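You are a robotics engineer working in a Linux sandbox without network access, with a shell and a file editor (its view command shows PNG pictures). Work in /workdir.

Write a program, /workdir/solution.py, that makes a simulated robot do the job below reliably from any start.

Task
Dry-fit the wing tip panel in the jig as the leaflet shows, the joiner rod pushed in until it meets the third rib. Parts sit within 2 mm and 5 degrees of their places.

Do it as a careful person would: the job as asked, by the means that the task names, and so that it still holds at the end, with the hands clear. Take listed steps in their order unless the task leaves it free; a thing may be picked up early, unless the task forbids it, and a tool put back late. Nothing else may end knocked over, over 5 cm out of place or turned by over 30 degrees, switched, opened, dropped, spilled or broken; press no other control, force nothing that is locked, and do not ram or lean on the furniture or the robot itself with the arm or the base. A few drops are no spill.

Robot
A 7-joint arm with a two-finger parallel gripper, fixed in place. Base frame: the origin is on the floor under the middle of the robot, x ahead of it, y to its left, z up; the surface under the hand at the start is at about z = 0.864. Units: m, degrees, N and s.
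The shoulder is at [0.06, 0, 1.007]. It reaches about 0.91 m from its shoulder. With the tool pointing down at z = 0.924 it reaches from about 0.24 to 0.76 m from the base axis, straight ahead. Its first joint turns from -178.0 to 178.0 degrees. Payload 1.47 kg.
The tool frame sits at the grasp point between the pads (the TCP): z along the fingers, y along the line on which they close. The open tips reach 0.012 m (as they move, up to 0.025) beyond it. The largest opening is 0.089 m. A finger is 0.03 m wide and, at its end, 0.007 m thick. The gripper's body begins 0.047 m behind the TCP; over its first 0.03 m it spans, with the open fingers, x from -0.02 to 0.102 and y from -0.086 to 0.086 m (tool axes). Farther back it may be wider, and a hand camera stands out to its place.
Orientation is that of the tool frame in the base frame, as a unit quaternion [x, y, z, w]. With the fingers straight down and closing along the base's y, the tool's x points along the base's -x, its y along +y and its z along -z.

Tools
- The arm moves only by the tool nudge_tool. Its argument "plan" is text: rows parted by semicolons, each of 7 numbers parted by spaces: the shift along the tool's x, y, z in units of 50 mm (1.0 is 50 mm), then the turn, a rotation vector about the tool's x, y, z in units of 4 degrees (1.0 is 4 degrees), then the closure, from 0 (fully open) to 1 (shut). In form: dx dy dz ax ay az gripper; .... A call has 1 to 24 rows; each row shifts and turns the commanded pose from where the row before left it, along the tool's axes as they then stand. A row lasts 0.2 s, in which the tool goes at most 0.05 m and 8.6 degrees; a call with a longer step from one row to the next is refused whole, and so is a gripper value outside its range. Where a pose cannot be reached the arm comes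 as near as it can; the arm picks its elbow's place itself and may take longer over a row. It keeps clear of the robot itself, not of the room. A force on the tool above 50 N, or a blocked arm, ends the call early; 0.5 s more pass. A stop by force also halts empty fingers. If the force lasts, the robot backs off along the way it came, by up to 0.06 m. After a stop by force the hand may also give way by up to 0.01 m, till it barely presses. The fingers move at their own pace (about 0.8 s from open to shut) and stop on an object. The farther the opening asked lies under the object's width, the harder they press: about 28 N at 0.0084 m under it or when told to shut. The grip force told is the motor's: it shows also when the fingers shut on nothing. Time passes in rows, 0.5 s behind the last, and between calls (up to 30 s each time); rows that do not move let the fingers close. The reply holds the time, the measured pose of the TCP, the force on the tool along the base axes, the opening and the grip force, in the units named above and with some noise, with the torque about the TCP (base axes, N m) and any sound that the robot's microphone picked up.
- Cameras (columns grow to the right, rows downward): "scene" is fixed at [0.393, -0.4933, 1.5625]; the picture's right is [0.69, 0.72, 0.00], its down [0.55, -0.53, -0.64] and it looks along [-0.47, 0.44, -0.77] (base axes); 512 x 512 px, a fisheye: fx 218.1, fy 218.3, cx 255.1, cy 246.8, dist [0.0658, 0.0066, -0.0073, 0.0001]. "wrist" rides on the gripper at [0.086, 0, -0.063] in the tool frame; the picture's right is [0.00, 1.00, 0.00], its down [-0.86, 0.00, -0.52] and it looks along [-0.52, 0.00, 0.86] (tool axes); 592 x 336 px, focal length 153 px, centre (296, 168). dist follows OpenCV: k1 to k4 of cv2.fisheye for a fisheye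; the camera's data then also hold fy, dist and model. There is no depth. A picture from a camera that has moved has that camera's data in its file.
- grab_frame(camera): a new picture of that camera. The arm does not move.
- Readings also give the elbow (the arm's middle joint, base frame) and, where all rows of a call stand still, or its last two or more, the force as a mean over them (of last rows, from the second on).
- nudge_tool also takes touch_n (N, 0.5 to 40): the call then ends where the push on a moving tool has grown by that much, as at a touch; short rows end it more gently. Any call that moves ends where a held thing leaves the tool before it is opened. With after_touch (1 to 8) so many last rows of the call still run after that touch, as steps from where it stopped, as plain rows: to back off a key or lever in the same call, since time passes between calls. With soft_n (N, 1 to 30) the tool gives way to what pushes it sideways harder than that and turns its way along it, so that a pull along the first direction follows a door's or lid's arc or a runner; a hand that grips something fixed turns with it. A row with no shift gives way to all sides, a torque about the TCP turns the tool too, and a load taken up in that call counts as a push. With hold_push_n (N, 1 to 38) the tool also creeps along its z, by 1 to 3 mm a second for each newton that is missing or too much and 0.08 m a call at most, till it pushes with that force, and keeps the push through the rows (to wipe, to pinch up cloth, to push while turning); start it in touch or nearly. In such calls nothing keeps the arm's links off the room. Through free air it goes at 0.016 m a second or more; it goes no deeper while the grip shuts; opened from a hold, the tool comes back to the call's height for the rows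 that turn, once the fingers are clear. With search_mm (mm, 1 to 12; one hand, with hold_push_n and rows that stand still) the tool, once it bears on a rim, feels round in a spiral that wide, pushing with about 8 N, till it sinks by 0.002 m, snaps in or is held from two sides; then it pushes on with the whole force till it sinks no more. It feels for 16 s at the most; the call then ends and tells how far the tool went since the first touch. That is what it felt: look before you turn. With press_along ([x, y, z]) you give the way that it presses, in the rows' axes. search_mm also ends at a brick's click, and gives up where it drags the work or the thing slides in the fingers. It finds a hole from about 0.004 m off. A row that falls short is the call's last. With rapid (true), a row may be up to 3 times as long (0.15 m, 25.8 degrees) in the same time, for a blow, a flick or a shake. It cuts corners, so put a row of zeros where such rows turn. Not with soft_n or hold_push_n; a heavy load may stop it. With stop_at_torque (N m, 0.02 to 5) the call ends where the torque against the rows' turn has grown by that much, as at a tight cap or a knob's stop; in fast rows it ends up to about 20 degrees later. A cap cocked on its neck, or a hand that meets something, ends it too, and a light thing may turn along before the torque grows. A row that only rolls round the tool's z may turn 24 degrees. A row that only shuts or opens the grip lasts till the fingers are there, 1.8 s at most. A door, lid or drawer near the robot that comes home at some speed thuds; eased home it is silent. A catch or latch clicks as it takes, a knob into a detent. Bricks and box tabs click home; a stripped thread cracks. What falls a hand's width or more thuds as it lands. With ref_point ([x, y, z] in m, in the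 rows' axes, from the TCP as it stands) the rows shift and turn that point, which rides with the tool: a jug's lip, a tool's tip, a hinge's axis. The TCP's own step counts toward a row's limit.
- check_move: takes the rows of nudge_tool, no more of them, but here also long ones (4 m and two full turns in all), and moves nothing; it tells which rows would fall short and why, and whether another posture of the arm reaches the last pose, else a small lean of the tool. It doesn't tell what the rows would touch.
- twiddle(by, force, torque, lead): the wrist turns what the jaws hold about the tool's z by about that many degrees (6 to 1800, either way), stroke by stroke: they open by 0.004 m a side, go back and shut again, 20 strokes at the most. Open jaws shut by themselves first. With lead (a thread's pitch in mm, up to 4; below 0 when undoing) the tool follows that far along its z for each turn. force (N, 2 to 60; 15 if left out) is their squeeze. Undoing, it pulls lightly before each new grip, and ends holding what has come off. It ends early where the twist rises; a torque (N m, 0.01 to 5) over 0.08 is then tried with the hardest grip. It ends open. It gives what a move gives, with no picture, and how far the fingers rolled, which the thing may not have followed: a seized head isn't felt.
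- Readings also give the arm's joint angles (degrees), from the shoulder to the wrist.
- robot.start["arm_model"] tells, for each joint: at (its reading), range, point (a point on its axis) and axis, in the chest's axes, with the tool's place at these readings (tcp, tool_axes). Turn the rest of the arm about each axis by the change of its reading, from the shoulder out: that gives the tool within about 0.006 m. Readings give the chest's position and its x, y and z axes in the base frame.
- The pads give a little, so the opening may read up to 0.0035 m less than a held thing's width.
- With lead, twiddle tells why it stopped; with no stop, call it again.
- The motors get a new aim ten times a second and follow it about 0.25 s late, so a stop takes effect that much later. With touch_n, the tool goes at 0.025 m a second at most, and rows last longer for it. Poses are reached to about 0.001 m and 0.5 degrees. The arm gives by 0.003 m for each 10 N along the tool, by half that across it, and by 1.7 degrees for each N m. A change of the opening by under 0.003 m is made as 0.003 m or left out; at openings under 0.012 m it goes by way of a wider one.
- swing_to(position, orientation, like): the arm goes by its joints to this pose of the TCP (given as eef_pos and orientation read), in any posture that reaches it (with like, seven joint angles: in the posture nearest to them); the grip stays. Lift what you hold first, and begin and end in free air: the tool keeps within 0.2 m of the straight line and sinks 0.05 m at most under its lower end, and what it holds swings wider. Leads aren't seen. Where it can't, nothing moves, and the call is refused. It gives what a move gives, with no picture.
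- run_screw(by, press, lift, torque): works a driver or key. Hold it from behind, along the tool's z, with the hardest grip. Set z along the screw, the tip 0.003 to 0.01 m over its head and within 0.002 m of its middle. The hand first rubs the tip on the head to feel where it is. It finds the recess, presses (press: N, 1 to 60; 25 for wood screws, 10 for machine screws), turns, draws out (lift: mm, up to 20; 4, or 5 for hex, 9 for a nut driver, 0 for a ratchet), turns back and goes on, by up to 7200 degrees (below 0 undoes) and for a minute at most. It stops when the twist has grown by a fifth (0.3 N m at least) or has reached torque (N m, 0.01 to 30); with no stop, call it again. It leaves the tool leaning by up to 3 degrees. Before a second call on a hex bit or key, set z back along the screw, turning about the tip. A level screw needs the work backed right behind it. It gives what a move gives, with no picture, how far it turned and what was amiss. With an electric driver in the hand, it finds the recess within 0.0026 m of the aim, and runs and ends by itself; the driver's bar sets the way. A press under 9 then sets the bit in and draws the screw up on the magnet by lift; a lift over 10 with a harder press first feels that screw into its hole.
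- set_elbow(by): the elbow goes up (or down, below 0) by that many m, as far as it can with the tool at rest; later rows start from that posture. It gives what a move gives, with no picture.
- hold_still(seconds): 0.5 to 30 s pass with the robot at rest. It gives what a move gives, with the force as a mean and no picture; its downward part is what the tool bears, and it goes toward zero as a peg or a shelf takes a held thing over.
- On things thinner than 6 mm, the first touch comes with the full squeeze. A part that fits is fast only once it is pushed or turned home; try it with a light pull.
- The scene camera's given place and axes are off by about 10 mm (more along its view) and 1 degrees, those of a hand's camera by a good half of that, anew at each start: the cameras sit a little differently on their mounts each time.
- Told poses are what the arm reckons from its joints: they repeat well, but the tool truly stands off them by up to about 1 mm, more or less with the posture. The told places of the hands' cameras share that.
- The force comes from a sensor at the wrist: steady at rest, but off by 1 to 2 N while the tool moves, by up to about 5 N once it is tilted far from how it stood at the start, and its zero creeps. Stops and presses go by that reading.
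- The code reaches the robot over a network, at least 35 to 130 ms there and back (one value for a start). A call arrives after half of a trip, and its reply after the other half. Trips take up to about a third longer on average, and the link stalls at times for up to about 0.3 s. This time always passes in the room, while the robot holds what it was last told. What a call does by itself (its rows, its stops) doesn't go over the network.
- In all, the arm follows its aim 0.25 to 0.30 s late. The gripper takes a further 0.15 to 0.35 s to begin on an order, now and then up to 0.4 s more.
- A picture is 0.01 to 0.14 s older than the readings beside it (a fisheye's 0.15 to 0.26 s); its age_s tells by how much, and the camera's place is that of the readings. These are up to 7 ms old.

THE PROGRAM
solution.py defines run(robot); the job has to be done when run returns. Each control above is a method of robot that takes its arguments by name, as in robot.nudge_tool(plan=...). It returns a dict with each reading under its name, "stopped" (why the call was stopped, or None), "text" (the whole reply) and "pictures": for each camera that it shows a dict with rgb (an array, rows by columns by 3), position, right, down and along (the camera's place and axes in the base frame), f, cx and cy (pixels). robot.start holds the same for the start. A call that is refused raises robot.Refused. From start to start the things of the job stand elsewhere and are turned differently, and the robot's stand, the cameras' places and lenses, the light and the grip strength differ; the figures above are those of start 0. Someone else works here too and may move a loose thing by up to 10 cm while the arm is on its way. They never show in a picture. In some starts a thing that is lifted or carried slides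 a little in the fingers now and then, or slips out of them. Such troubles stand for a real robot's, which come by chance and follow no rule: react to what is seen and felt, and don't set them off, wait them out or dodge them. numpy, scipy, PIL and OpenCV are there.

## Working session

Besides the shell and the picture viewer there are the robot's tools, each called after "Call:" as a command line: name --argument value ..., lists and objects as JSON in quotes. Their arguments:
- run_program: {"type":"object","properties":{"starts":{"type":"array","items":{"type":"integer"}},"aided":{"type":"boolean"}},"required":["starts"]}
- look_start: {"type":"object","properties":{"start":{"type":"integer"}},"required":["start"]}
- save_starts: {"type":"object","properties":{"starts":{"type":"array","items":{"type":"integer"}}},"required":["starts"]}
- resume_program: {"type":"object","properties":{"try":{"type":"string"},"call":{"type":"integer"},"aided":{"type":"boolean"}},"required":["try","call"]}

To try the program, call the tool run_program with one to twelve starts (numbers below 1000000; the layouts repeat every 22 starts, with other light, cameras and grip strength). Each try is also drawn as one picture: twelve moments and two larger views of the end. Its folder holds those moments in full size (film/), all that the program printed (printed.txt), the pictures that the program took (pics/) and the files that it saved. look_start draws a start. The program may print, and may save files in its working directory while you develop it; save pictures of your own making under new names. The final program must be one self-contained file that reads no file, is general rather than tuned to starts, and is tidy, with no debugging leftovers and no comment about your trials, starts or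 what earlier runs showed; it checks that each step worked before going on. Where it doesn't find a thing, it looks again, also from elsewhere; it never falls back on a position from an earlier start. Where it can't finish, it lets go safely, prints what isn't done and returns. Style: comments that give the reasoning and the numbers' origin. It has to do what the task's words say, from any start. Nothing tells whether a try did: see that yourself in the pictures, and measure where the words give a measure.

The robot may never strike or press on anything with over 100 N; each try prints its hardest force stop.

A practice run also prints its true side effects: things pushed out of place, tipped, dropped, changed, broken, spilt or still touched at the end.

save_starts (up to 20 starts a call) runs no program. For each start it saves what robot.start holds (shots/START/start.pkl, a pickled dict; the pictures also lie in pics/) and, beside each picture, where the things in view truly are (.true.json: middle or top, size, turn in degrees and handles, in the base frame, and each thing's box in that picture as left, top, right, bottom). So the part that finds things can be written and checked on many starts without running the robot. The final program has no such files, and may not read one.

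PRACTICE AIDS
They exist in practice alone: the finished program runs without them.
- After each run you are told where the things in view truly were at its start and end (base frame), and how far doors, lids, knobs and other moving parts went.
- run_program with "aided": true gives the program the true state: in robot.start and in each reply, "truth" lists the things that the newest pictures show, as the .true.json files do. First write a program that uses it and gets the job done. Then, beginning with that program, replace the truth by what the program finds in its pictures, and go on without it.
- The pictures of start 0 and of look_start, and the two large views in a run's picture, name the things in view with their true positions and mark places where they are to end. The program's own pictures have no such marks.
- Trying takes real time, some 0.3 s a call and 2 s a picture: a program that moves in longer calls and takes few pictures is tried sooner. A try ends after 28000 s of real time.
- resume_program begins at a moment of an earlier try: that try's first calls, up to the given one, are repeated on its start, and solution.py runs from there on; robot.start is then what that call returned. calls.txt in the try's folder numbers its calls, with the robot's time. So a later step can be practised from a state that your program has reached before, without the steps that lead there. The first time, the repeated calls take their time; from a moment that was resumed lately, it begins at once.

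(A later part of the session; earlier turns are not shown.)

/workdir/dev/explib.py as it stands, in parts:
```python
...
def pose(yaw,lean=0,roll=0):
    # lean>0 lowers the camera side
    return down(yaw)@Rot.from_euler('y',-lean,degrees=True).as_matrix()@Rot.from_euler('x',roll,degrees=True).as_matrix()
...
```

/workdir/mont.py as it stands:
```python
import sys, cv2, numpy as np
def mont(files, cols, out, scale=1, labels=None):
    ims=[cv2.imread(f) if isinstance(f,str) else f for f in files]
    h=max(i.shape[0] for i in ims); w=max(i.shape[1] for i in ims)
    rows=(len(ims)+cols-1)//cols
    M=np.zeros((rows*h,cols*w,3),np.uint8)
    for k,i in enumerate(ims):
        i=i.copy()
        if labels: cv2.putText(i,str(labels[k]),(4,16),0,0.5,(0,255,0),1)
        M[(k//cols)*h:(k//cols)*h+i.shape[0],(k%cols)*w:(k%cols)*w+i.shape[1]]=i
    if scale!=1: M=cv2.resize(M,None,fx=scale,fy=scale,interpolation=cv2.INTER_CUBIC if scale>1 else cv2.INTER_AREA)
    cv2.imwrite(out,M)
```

View /workdir/v/a.png

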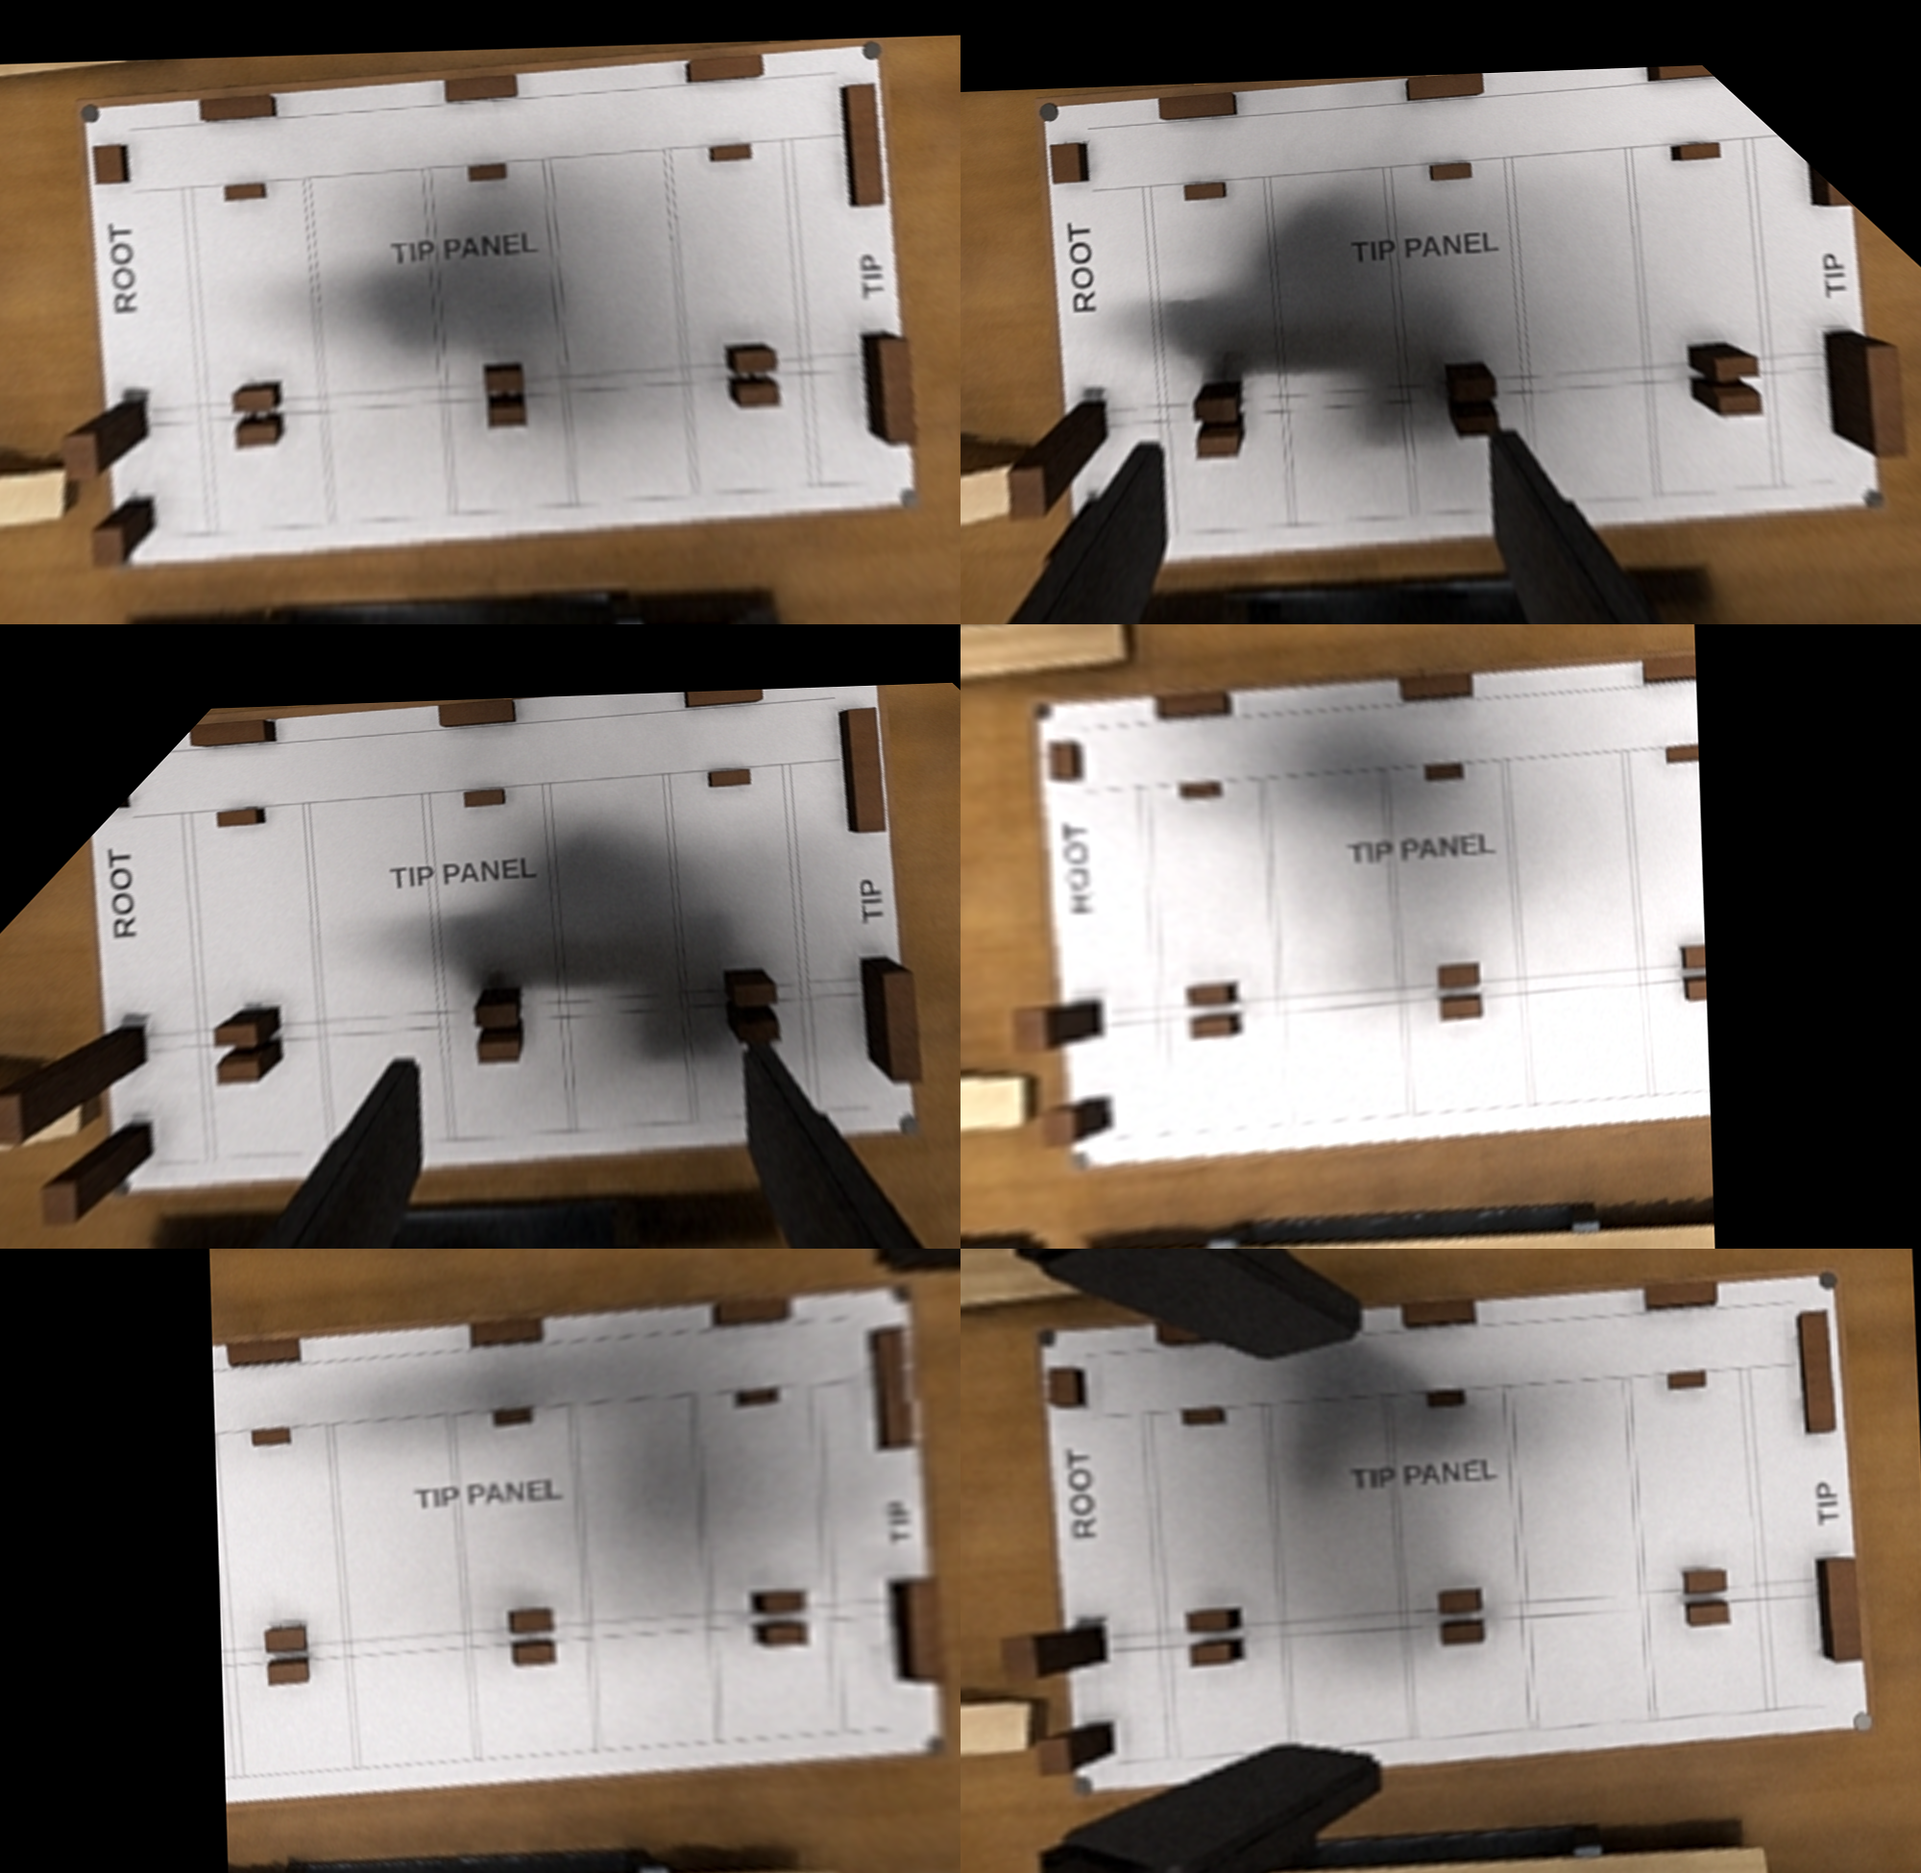

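```bash
cd /workdir; cat > dev/geo.py <<'E'
import sys; sys.path.insert(0,'/workdir')
import numpy as np, cv2, pickle, glob
from scipy.spatial.transform import Rotation as Rot
from scipy.optimize import least_squares
from scipy.ndimage import map_coordinates
from mont import mont
np.set_printoptions(precision=3,suppress=True,linewidth=160)
def load(run,k):
    f=glob.glob(f'/workdir/runs/{run}*/*_{k:02d}.pkl')[0]; return pickle.load(open(f,'rb'))
def told(d):
    C=np.column_stack([d['right'],d['down'],d['along']]); U,_,V=np.linalg.svd(C); return U@V,np.array(d['position'])*1000
def cam(d,cal):
    # cal: t(3,mm, cam axes) r(3,deg) f cx cy k1
    C,p=told(d); return C@Rot.from_rotvec(np.radians(cal[3:6])).as_matrix(), p+C@cal[:3]
def proj(d,cal,P,cp=None):
    C,p=cam(d,cal) if cp is None else cp; Q=(P-p)@C; z=np.maximum(Q[...,2:],1e-3); n=Q[...,:2]/z
    n=n*(1+cal[9]*np.minimum((n**2).sum(-1,keepdims=True),9))
    return n*cal[6]+cal[7:9]
def place(pose):
    R=Rot.from_euler('z',pose[3],degrees=True).as_matrix()
    if len(pose)>4: R=R@Rot.from_euler('xy',pose[4:6],degrees=True).as_matrix()
    return R,np.array(pose[:3],float)
def ortho(d,cal,c,u,v,w,h,res,gamma=1):
    xs=(np.arange(int(w/res))*res-w/2); ys=(np.arange(int(h/res))*res-h/2)
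    P=np.array(c)+xs[None,:,None]*u+ys[:,None,None]*v
    m=proj(d,cal,P).astype(np.float32)
    i=cv2.remap(cv2.cvtColor(d['rgb'],cv2.COLOR_RGB2BGR),m[...,0],m[...,1],cv2.INTER_CUBIC)
    return (255*(i/255.)**gamma).astype(np.uint8)
def prism(poly,axis,lo,hi):
    """poly in the two other axes (cyclic order after axis); returns (edges[n,2,3], tris[m,3,3])"""
    poly=np.array(poly,float); n=len(poly); a,b=(axis+1)%3,(axis+2)%3
    V=np.zeros((2,n,3)); V[:,:,a]=poly[:,0]; V[:,:,b]=poly[:,1]; V[0,:,axis]=lo; V[1,:,axis]=hi
    E=[];
    for i in range(n):
        j=(i+1)%n; E+=[(V[0,i],V[0,j]),(V[1,i],V[1,j]),(V[0,i],V[1,i])]
    return np.array(E),(poly,axis,lo,hi)
def box(x0,x1,y0,y1,z0,z1): return prism([(x0,y0),(x1,y0),(x1,y1),(x0,y1)],2,z0,z1)
def inpoly(poly,q):
    a=poly; b=np.roll(poly,-1,0); y=q[:,1:2]; x=q[:,0:1]
    c=((a[:,1]>y)!=(b[:,1]>y))&(x<(b[:,0]-a[:,0])*(y-a[:,1])/(b[:,1]-a[:,1]+1e-12)+a[:,0])
    return c.sum(1)%2==1
def hidden(P,eye,solids,eps=0.25):
    D=eye-P; D=D/np.linalg.norm(D,axis=1,keepdims=True); H=np.zeros(len(P),bool); P=P+eps*D
    for poly,ax,lo,hi in solids:
        a,b=(ax+1)%3,(ax+2)%3
        p=P[:,[a,b]]; d=D[:,[a,b]]; h=P[:,ax]; dh=D[:,ax]+1e-12
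        for lev in (lo,hi):
            t=(lev-h)/dh; H|=(t>0)&inpoly(poly,p+t[:,None]*d)
        e=np.roll(poly,-1,0)-poly; w=poly[None]-p[:,None]
        den=d[:,None,0]*e[None,:,1]-d[:,None,1]*e[None,:,0]+1e-12
        t=(w[...,0]*e[None,:,1]-w[...,1]*e[None,:,0])/den; s=(w[...,0]*d[:,None,1]-w[...,1]*d[:,None,0])/den
        hh=h[:,None]+t*dh[:,None]
        H|=((t>0)&(s>=0)&(s<=1)&(hh>lo)&(hh<hi)).any(1)
    return H
def lin(d):
    if 'lin' not in d: d['lin']=(d['rgb']/255.).astype(np.float32)
    return d['lin']
def search(d,uv,nrm,tan,rng,ridge=None,along=1.0):
    s=np.arange(-rng-1.5,rng+1.51,0.25); img=lin(d)
    acc=0
    for o in (-along,0,along):
        q=(uv[:,None]+s[None,:,None]*nrm[:,None]+o*tan[:,None]).astype(np.float32)
        acc=acc+cv2.remap(img,q[...,0],q[...,1],cv2.INTER_CUBIC,borderMode=cv2.BORDER_REPLICATE)
    acc/=3
    g=np.linalg.norm(acc[:,6:-2]-acc[:,2:-6],axis=2) # centred on s[4:-4]
    if ridge is not None:
        m=acc.mean(2); r=np.maximum(np.minimum(m[:,8:],m[:,:-8])*0+(m[:,8:]+m[:,:-8])/2-m[:,4:-4],0)*3
        g=np.where(ridge[:,None],r,g)
    s=s[4:-4]; pk=(g[:,1:-1]>=g[:,:-2])&(g[:,1:-1]>g[:,2:])
    sc=g[:,1:-1]*pk*np.exp(-0.5*(s[1:-1]/rng*1.3)**2); k=sc.argmax(1)+1; i=np.arange(len(uv))
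    a,b,c=g[i,k-1],g[i,k],g[i,k+1]
    off=s[k]+0.25*0.5*(a-c)/np.minimum(a-2*b+c,-1e-9)
    return off,np.where(sc.max(1)>0,b,0)
def fingers(uv):
    x=np.abs(uv[:,0]-296); y=uv[:,1]
    return (y>300)|((y>195)&(x>52)&(x<92+(y-195)*1.3))
def samples(d,cal,pose,E,solids,step=3.0,trim=1.5,fing=True):
    R,t=place(pose); C,p=cam(d,cal)
    L=np.linalg.norm(E[:,1]-E[:,0],axis=1); n=np.maximum((L/step).astype(int),1); idx=np.repeat(np.arange(len(E)),n)
    fr=np.concatenate([(np.arange(k)+.5)/k for k in n])
    P=E[idx,0]+fr[:,None]*(E[idx,1]-E[idx,0]); W=P@R.T+t; T=((E[idx,1]-E[idx,0])/np.maximum(L[idx,None],1e-6))@R.T
    uv=proj(d,cal,W); tv=proj(d,cal,W+0.1*T)-uv; sc=np.linalg.norm(tv,axis=1)*10; tv/=sc[:,None]/10+1e-12
    ok=((W-p)@C[:,2]>20)&(uv[:,0]>5)&(uv[:,0]<586)&(uv[:,1]>5)&(uv[:,1]<330)&(np.minimum(fr,1-fr)*L[idx]*sc>trim)
    if fing: ok&=~fingers(uv)
    k=np.flatnonzero(ok); k=k[~hidden(P[k],R.T@(p-t),solids)]
    return idx[k],fr[k],uv[k],tv[k]
def draw(d,cal,pose,E,solids,scale=3,gamma=0.7,fing=False):
    im=cv2.resize(cv2.cvtColor(d['rgb'],cv2.COLOR_RGB2BGR),None,fx=scale,fy=scale,interpolation=cv2.INTER_CUBIC); im=(255*(im/255.)**gamma).astype(np.uint8)
    _,_,uv,_=samples(d,cal,pose,E,solids,1.0,0,fing)
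    for q in (uv+.5)*scale-.5: im[int(round(q[1])),int(round(q[0]))]=(0,255,0)
    return im
def fit(D,par,free,build,rngs,step=3.0,prior=None,thr=0.04,verbose=True,sep=1.8,fing=True):
    """par: dict of scalars. build(par)->(E,solids,ridge flags). pose keys x y z yaw [rx ry]; cal keys c0..c9"""
    CAL=lambda p:np.array([p[f'c{i}'] for i in range(10)]); PO=lambda p:[p['x'],p['y'],p['z'],p['yaw'],p.get('rx',0),p.get('ry',0)]
    p0=dict(par)
    for rng in rngs:
        E,solids,rid=build(par); obs=[]
        for d in D:
            idx,fr,uv,tv=samples(d,CAL(par),PO(par),E,solids,step,fing=fing)
            if not len(idx): continue
            n=np.c_[-tv[:,1],tv[:,0]]
            if sep:
                i2,_,uv2,tv2=samples(d,CAL(par),PO(par),E,solids,1.0,0,fing=fing)
                from scipy.spatial import cKDTree
                nb=cKDTree(uv2).query_ball_point(uv,sep+0.5); keep=np.ones(len(idx),bool)
                for i,l in enumerate(nb):
                    l=np.array(l,int); dd=np.abs((uv2[l]-uv[i])@n[i]); keep[i]=not((i2[l]!=idx[i])&(dd>0.3)&(dd<sep)).any()
                idx,fr,uv,tv,n=idx[keep],fr[keep],uv[keep],tv[keep],n[keep]
                if not len(idx): continue
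            off,st=search(d,uv,n,tv,rng,rid[idx]); k=st>thr
            obs.append((d,idx[k],fr[k],(uv+off[:,None]*n)[k],n[k],np.minimum(st[k]/0.12,1)))
        def res(x,split=False):
            p=dict(par); p.update(zip(free,x)); E=build(p)[0]; R,t=place(PO(p)); cal=CAL(p); out=[]
            for d,idx,fr,q,n,w in obs:
                W=(E[idx,0]+fr[:,None]*(E[idx,1]-E[idx,0]))@R.T+t
                out.append(((proj(d,cal,W)-q)*n).sum(1)*w)
            if split: return out
            out.append(np.array([(p[k]-p0[k])/(prior or {}).get(k,30) for k in free]))
            return np.concatenate(out)
        s=least_squares(res,[par[k] for k in free],loss='cauchy',f_scale=max(0.25,rng/6),max_nfev=12,diff_step=None,x_scale='jac')
        par.update(zip(free,s.x))
        if verbose: print(rng,len(s.fun),'mad',1.48*np.median(np.abs(s.fun)))
    fit.obs=obs; fit.res=res(s.x,True)
    return par
def show(par,keys): print({k:round(float(par[k]),2) for k in keys})
CAL=lambda p:np.array([p[f'c{i}'] for i in range(10)])
PO=lambda p:[p['x'],p['y'],p['z'],p['yaw'],p.get('rx',0),p.get('ry',0)]
CK=[f'c{i}' for i in range(10)]
E
cat > dev/j1.py <<'E'
from geo import *
D=[load('006',k) for k in range(30)]
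a=np.radians(-49); u=np.array([np.cos(a),np.sin(a)]); v=np.array([-u[1],u[0]])
c=np.array([254,526])+u*(508-488)*.4096+v*(317-311)*.4096
par=dict(zip(CK,[0,0,0,0,0,0,153,295.5,167.5,0])); par.update(x=c[0],y=c[1],z=878,yaw=-44.4,W=332,H=192)
def build(p):
    w,h=p['W']/2,p['H']/2
    E=np.array([[(-w+10,-h,0),(w-10,-h,0)],[(w,-h+10,0),(w,h-10,0)],[(w-10,h,0),(-w+10,h,0)],[(-w,h-10,0),(-w,-h+10,0)]],float); return E,[],np.zeros(4,bool)
fr=CK[:6]+['x','y','z','yaw','W','H']
par=fit(D,par,fr,build,[12,8,4],thr=0.15,sep=0)
show(par,fr)
fr+=CK[6:]+['rx','ry']; par.update(rx=0,ry=0)
par=fit(D,par,fr,build,[3,2],thr=0.15,sep=0)
show(par,fr); print(par['c9'])
print(np.array([1.48*np.median(np.abs(r)) for r in fit.res]))
pickle.dump(par,open('j1.pkl','wb'))
R,t=place(PO(par))
ims=[ortho(D[k],CAL(par),t,R[:,0],-R[:,1],380,240,0.4) for k in (4,6,15,24)]
mont(ims,2,'../v/a.png')
E
cd dev; time python3 j1.py
```

```text
12 5246 mad 0.5186169047400885
8 5149 mad 0.4001511748732533
4 4883 mad 0.3551363768267838
{'c0': 4.56, 'c1': -2.3, 'c2': -3.88, 'c3': 0.49, 'c4': -0.34, 'c5': 0.35, 'x': 267.52, 'y': 523.06, 'z': 880.57, 'yaw': -44.88, 'W': 330.36, 'H': 190.41}
3 4824 mad 0.33954396732445824
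2 4758 mad 0.32807213978036703
{'c0': 4.61, 'c1': -2.51, 'c2': -3.91, 'c3': 0.47, 'c4': -0.39, 'c5': 0.35, 'x': 267.56, 'y': 522.97, 'z': 880.32, 'yaw': -44.91, 'W': 330.31, 'H': 190.33, 'c6': 153.57, 'c7': 295.35, 'c8': 167.45, 'c9': -0.0, 'rx': 0.05, 'ry': 0.03}
-0.0010730923408556901
[0.395 0.228 0.316 0.382 0.296 0.297 0.361 0.24  0.292 0.18  0.367 0.566 0.211 0.187 0.215 0.543 0.313 0.76  0.838 0.193 0.602 0.212 0.198 0.349 0.351 0.466
 0.442 0.863 0.377 0.125]
real	0m2.140s
user	0m3.230s
sys	0m0.199s
```

```bash
cd /workdir/dev; cat >> geo.py <<'E'
def grid(im,w,h,res,stepmm=10,c=(0,0),lab=20):
    im=im.copy()
    for x in np.arange(np.ceil((c[0]-w/2)/stepmm)*stepmm,c[0]+w/2,stepmm):
        px=int(round((x-c[0]+w/2)/res))
        for y in np.arange(np.ceil((c[1]-h/2)/stepmm)*stepmm,c[1]+h/2,stepmm):
            py=int(round((c[1]+h/2-y)/res)); cv2.circle(im,(px,py),1,(255,0,255) if (x%lab or y%lab) else (255,255,0),-1)
        if x%lab==0: cv2.putText(im,f'{x:.0f}',(px-10,12),0,0.4,(0,255,0),1)
    for y in np.arange(np.ceil((c[1]-h/2)/lab)*lab,c[1]+h/2,lab):
        cv2.putText(im,f'{y:.0f}',(0,int(round((c[1]+h/2-y)/res))+4),0,0.4,(0,255,0),1)
    return im
E
cat > j2.py <<'E'
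from geo import *
par=pickle.load(open('j1.pkl','rb')); R,t=place(PO(par))
def V(k,cx,cy,w,h,res=0.2,z=0): return grid(ortho(load('006',k),CAL(par),t+R@[cx,cy,z],R[:,0],-R[:,1],w,h,res,0.8),w,h,res,10,(cx,cy))
a=V(20,-120,0,110,210); b=V(21,-10,0,120,210); c=V(11,120,0,110,210)
cv2.imwrite('../v/a.png',np.hstack([a,b,c]))
E
python3 j2.py
```

```text
(no output)
```

View /workdir/v/a.png

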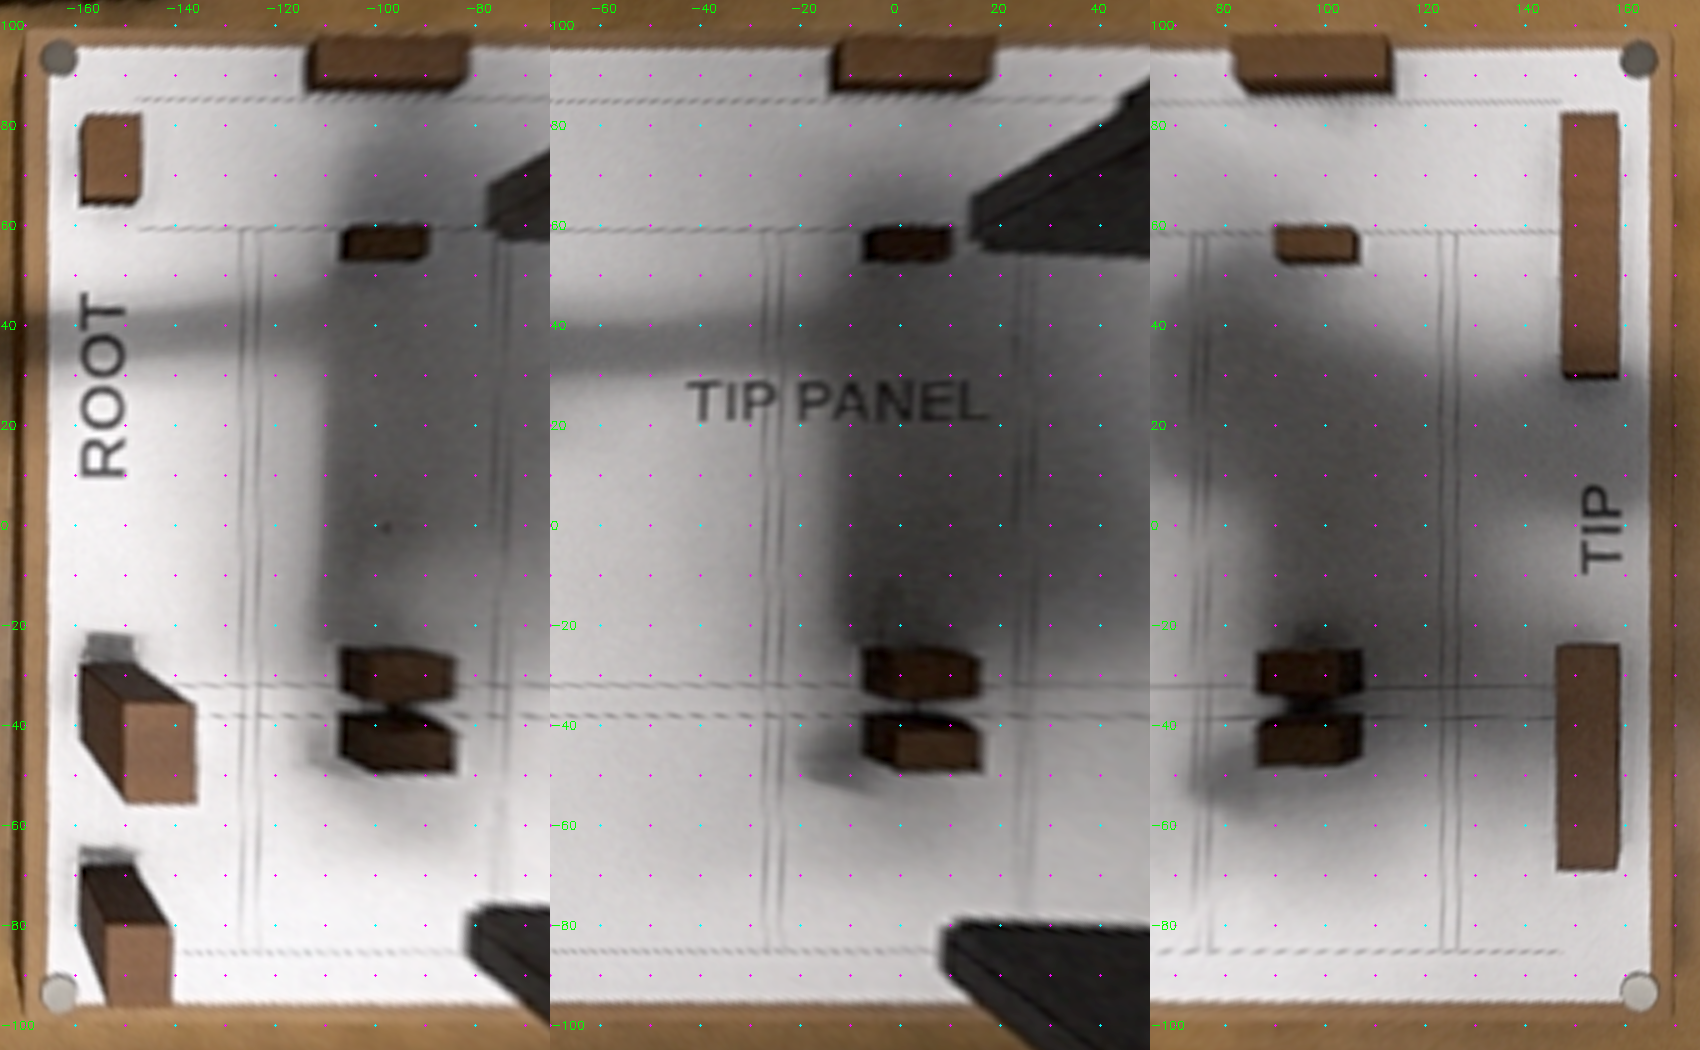

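```bash
cd /workdir/dev; cat > j3.py <<'E'
from geo import *
D=[load('006',k) for k in range(30)]
par=pickle.load(open('j1.pkl','rb'))
G=dict(W=330,H=190,cx0=-99,cx1=1,cx2=99,cw=8,cy=-35,ci=1.9,co=10,ch=10,cc=2,ccz=2,
 px0=-160,px1=-148,py0=-43,py1=-27,ph=28,qy0=-83,qy1=-67,qh=17,ry0=64,ry1=82,rh=5,tx0=148,tx1=160,ty0=30,ty1=82,th=5,uy0=-66,uy1=-25,uh=10,
 fy0=52.5,fy1=58.5,fh=4,fw=8,by0=85.5,by1=95.5,bh=4,bw=15,l1=59,l2=85,l3=-85,l4=-35,pitch=50,lx=0)
par.update(G)
def build(p):
    S=[]
    for x in (p['cx0'],p['cx1'],p['cx2']):
        for s in (1,-1):
            y=p['cy']; S.append(prism([(y+s*p['ci'],0),(y+s*p['co'],0),(y+s*p['co'],p['ch']),(y+s*(p['ci']+p['cc']),p['ch']),(y+s*p['ci'],p['ch']-p['ccz'])],0,x-p['cw'],x+p['cw']))
        S.append(box(x-p['fw'],x+p['fw'],p['fy0'],p['fy1'],0,p['fh'])); S.append(box(x-p['bw'],x+p['bw'],p['by0'],p['by1'],0,p['bh']))
    S+=[box(p['px0'],p['px1'],p['py0'],p['py1'],0,p['ph']),box(p['px0'],p['px1'],p['qy0'],p['qy1'],0,p['qh']),box(p['px0'],p['px1'],p['ry0'],p['ry1'],0,p['rh']),
        box(p['tx0'],p['tx1'],p['ty0'],p['ty1'],0,p['th']),box(p['tx0'],p['tx1'],p['uy0'],p['uy1'],0,p['uh'])]
    w,h=p['W']/2,p['H']/2
    E=[s[0] for s in S]+[np.array([[(-w+8,-h,0),(w-8,-h,0)],[(w,-h+8,0),(w,h-8,0)],[(w-8,h,0),(-w+8,h,0)],[(-w,h-8,0),(-w,-h+8,0)]],float)]
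    L=[[(-147,y,0),(147,y,0)] for y in (p['l1'],p['l2'],p['l3'],p['l4']-3,p['l4']+3)]+[[(p['lx']+(i-2.5)*p['pitch']+s,-85,0),(p['lx']+(i-2.5)*p['pitch']+s,59,0)] for i in range(6) for s in (-1.5,1.5)]
    E=np.vstack(E+[np.array(L,float)]); rid=np.zeros(len(E),bool); rid[-len(L):]=True
    return E,[s[1] for s in S],rid
if __name__=='__main__':
    fr=list(G)+CK+['x','y','z','yaw','rx','ry']
    par=fit(D,par,fr,build,[4,3,2,1.5],thr=0.05,step=4)
    show(par,fr); print(par['c9']); pickle.dump(par,open('j3.pkl','wb'))
    # per-view pose
    for k,d in enumerate(D):
        q=dict(par); q=fit([d],q,['x','y','z','yaw','rx','ry'],build,[2,1.5],verbose=False)
        R,t=place(PO(q)); R0,t0=place(PO(par)); tcp=d['eef']*1000
        print(k,np.round(1.48*np.median(np.abs(fit.res[0])),2),len(fit.res[0]),(R0@R.T@(tcp-t)+t0-tcp),np.degrees(Rot.from_matrix(R0@R.T).as_rotvec()),d['q'])
E
time python3 j3.py
```

```text
4 17479 mad 0.4231224282332478
3 17207 mad 0.4035612386407772
2 17031 mad 0.38156981907497917
1.5 16861 mad 0.37330490048279363
{'W': 330.36, 'H': 190.5, 'cx0': -100.1, 'cx1': -0.06, 'cx2': 100.08, 'cw': 7.93, 'cy': -35.1, 'ci': 1.79, 'co': 10.91, 'ch': 8.56, 'cc': 1.22, 'ccz': 1.93, 'px0': -159.34, 'px1': -148.43, 'py0': -42.75, 'py1': -27.3, 'ph': 25.67, 'qy0': -80.84, 'qy1': -67.44, 'qh': 17.45, 'ry0': 63.27, 'ry1': 62.79, 'rh': 4.72, 'tx0': 148.31, 'tx1': 159.53, 'ty0': 29.16, 'ty1': 78.85, 'th': 4.13, 'uy0': -64.83, 'uy1': -23.43, 'uh': 9.51, 'fy0': 52.15, 'fy1': 58.39, 'fh': 3.31, 'fw': 7.9, 'by0': 84.85, 'by1': 94.35, 'bh': 4.11, 'bw': 15.1, 'l1': 59.02, 'l2': 84.9, 'l3': -85.15, 'l4': -35.06, 'pitch': 50.05, 'lx': -0.06, 'c0': 4.49, 'c1': -2.31, 'c2': -4.14, 'c3': 0.48, 'c4': -0.42, 'c5': 0.39, 'c6': 153.57, 'c7': 295.27, 'c8': 167.43, 'c9': -0.0, 'x': 267.4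, 'y': 522.89, 'z': 880.52, 'yaw': -44.94, 'rx': 0.19, 'ry': 0.05}
-0.0010650490846042511
0 0.25 836 [-0.774  0.417 -0.067] [ 0.007 -0.05   0.061] [62.8, 11.3, 9.6, 84.6, -1.9, 84.1, 29.3]
1 0.24 1199 [-0.231  0.194 -0.116] [-0.017  0.016  0.001] [62.1, 11.6, 10.0, 97.3, -2.0, 71.5, 29.8]
2 0.24 851 [-0.062  0.015 -0.159] [-0.023 -0.04  -0.02 ] [71.7, 30.7, 13.2, 82.0, -7.3, 68.2, 42.8]
3 0.23 628 [ 0.301 -0.012  0.103] [-0.057  0.035 -0.06 ] [72.7, 18.6, 16.0, 99.9, -5.6, 62.7, 47.2]
4 0.24 1050 [ 0.083  0.074 -0.162] [-0.06   0.008 -0.037] [66.4, 20.3, 9.7, 97.1, -4.0, 63.2, 34.4]
5 0.24 812 [ 0.334 -0.032 -0.087] [-0.063  0.094 -0.064] [67.6, 7.8, 12.6, 114.0, -2.4, 58.4, 38.4]
6 0.23 1070 [ 0.086 -0.027  0.137] [-0.094  0.026 -0.036] [58.6, 12.1, 8.2, 108.3, -1.8, 59.7, 24.5]
7 0.24 821 [-0.183  0.107 -0.033] [-0.083  0.108 -0.015] [59.4, -1.2, 10.9, 124.6, 0.3, 56.6, 27.0]
8 0.24 1007 [0.211 0.059 0.338] [-0.03  -0.047 -0.02 ] [51.9, 6.6, 5.8, 115.3, -1.2, 57.6, 15.2]
9 0.24 690 [-0.058  0.225  0.266] [-0.001  0.059 -0.034] [57.7, -6.9, 2.3, 130.8, 0.3, 56.3, 16.8]
10 0.16 717 [-0.058  0.267  0.066] [-0.085  0.202 -0.002] [66.8, 20.7, 8.2, 79.9, -2.8, 79.4, 122.1]
11 0.18 537 [ 0.523 -0.195  0.229] [ 0.036  0.229 -0.072] [57.1, 12.7, 4.3, 107.4, -1.5, 60.2, 109.0]
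12 0.24 670 [0.336 0.191 0.225] [-0.042  0.171 -0.054] [63.0, 19.0, 7.9, 98.9, -3.2, 62.1, 118.9]
13 0.19 645 [0.348 0.019 0.091] [-0.024  0.16   0.044] [71.6, 28.6, 7.3, 84.6, -3.7, 67.3, 126.4]
14 0.25 515 [-0.25   0.039  0.008] [-0.046  0.035  0.099] [78.1, 40.1, 8.1, 66.3, -5.4, 73.8, 132.7]
15 0.26 1009 [-0.121 -0.184  0.213] [-0.136  0.182 -0.034] [75.4, 27.1, 1.7, 78.3, -17.3, 86.5, 126.7]
16 0.2 716 [ 0.592 -0.109  0.454] [0.053 0.14  0.007] [57.8, 11.6, 6.0, 103.8, 20.4, 59.1, 100.8]
17 0.18 587 [0.769 0.439 0.537] [ 0.085  0.193 -0.065] [47.9, 3.0, 1.2, 123.4, 30.7, 55.1, 78.2]
18 0.29 568 [ 0.699  0.309 -0.037] [0.072 0.168 0.006] [57.9, 11.1, 12.1, 115.5, 28.4, 45.7, 97.9]
19 0.18 753 [-0.455 -0.392  0.075] [0.301 0.083 0.006] [46.9, 13.9, 22.1, 90.4, -5.4, 76.9, -63.1]
20 0.18 480 [-0.081 -0.301 -0.503] [ 0.182 -0.161  0.064] [60.5, 29.9, 22.0, 84.8, -11.6, 67.6, -48.9]
21 0.23 789 [ 0.143 -0.43  -0.258] [ 0.232 -0.033 -0.026] [50.8, 20.2, 21.7, 98.7, -7.9, 62.6, -57.8]
22 0.19 741 [ 0.163 -0.452 -0.157] [ 0.284 -0.035 -0.039] [42.8, 13.2, 19.8, 107.5, -5.4, 60.2, -68.1]
23 0.21 570 [ 0.07  -0.561 -0.082] [ 0.346 -0.017 -0.061] [36.3, 9.6, 17.0, 111.9, -3.6, 59.0, -78.1]
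24 0.24 869 [ 0.264 -0.445  0.348] [ 0.376  0.02  -0.059] [40.2, 12.9, 25.1, 103.5, 15.4, 58.4, -76.0]
25 0.16 727 [-0.485 -0.449 -0.297] [ 0.129 -0.051  0.057] [63.8, 27.2, 17.6, 79.3, -23.8, 87.3, -48.8]
26 0.13 348 [-0.647 -0.684 -0.339] [ 0.081 -0.053  0.152] [79.2, 45.2, 18.3, 59.9, -28.1, 97.1, -37.0]
27 0.25 598 [-0.092 -0.76  -0.711] [ 0.141  0.098 -0.027] [60.7, 19.4, 17.4, 100.0, -26.3, 78.0, -45.5]
28 0.14 936 [-0.156  0.02  -0.077] [ 0.188 -0.061  0.045] [51.1, 23.1, 16.5, 85.5, 7.8, 78.1, -23.3]
29 0.15 978 [-0.708  0.257 -0.183] [-0.07  -0.076  0.082] [71.8, 31.1, -0.1, 70.7, -4.2, 92.5, 74.2]
real	0m12.613s
user	0m15.160s
sys	0m0.192s
```

```bash
cd /workdir/dev; cat > p1.py <<'E'
from geo import *
par=pickle.load(open('j3.pkl','rb')); cal=CAL(par)
def V(k,c,yaw,w,h,res=0.1,g=0.55,off=0):
    a=np.radians(yaw); u=np.array([np.cos(a),np.sin(a),0]); n=np.array([-u[1],u[0],0])
    return grid(ortho(load('006',k),cal,np.array(c)+off*n,u,np.array([0,0,-1.]),w,h,res,g),w,h,res,5,(0,c[2]-864),10)
ims=[V(47,(503.5,192.5,886),63,170,36,off=-1.5),V(47,(478.5,204.5,886),63,170,36,off=-1.5),V(50,(378.5,255.5,886),63,170,36,off=1.5),V(49,(378.5,255.5,886),63,170,36,off=1.5)]
cv2.imwrite('../v/a.png',np.vstack(ims))
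ks=[51,53,54,55,57,58]
mont([cv2.cvtColor(load('006',k)['rgb'],cv2.COLOR_RGB2BGR)[::-1,::-1][60:,100:500] for k in ks],3,'../v/b.png',labels=ks,scale=1.6)
E
python3 p1.py
```

```text
(no output)
```

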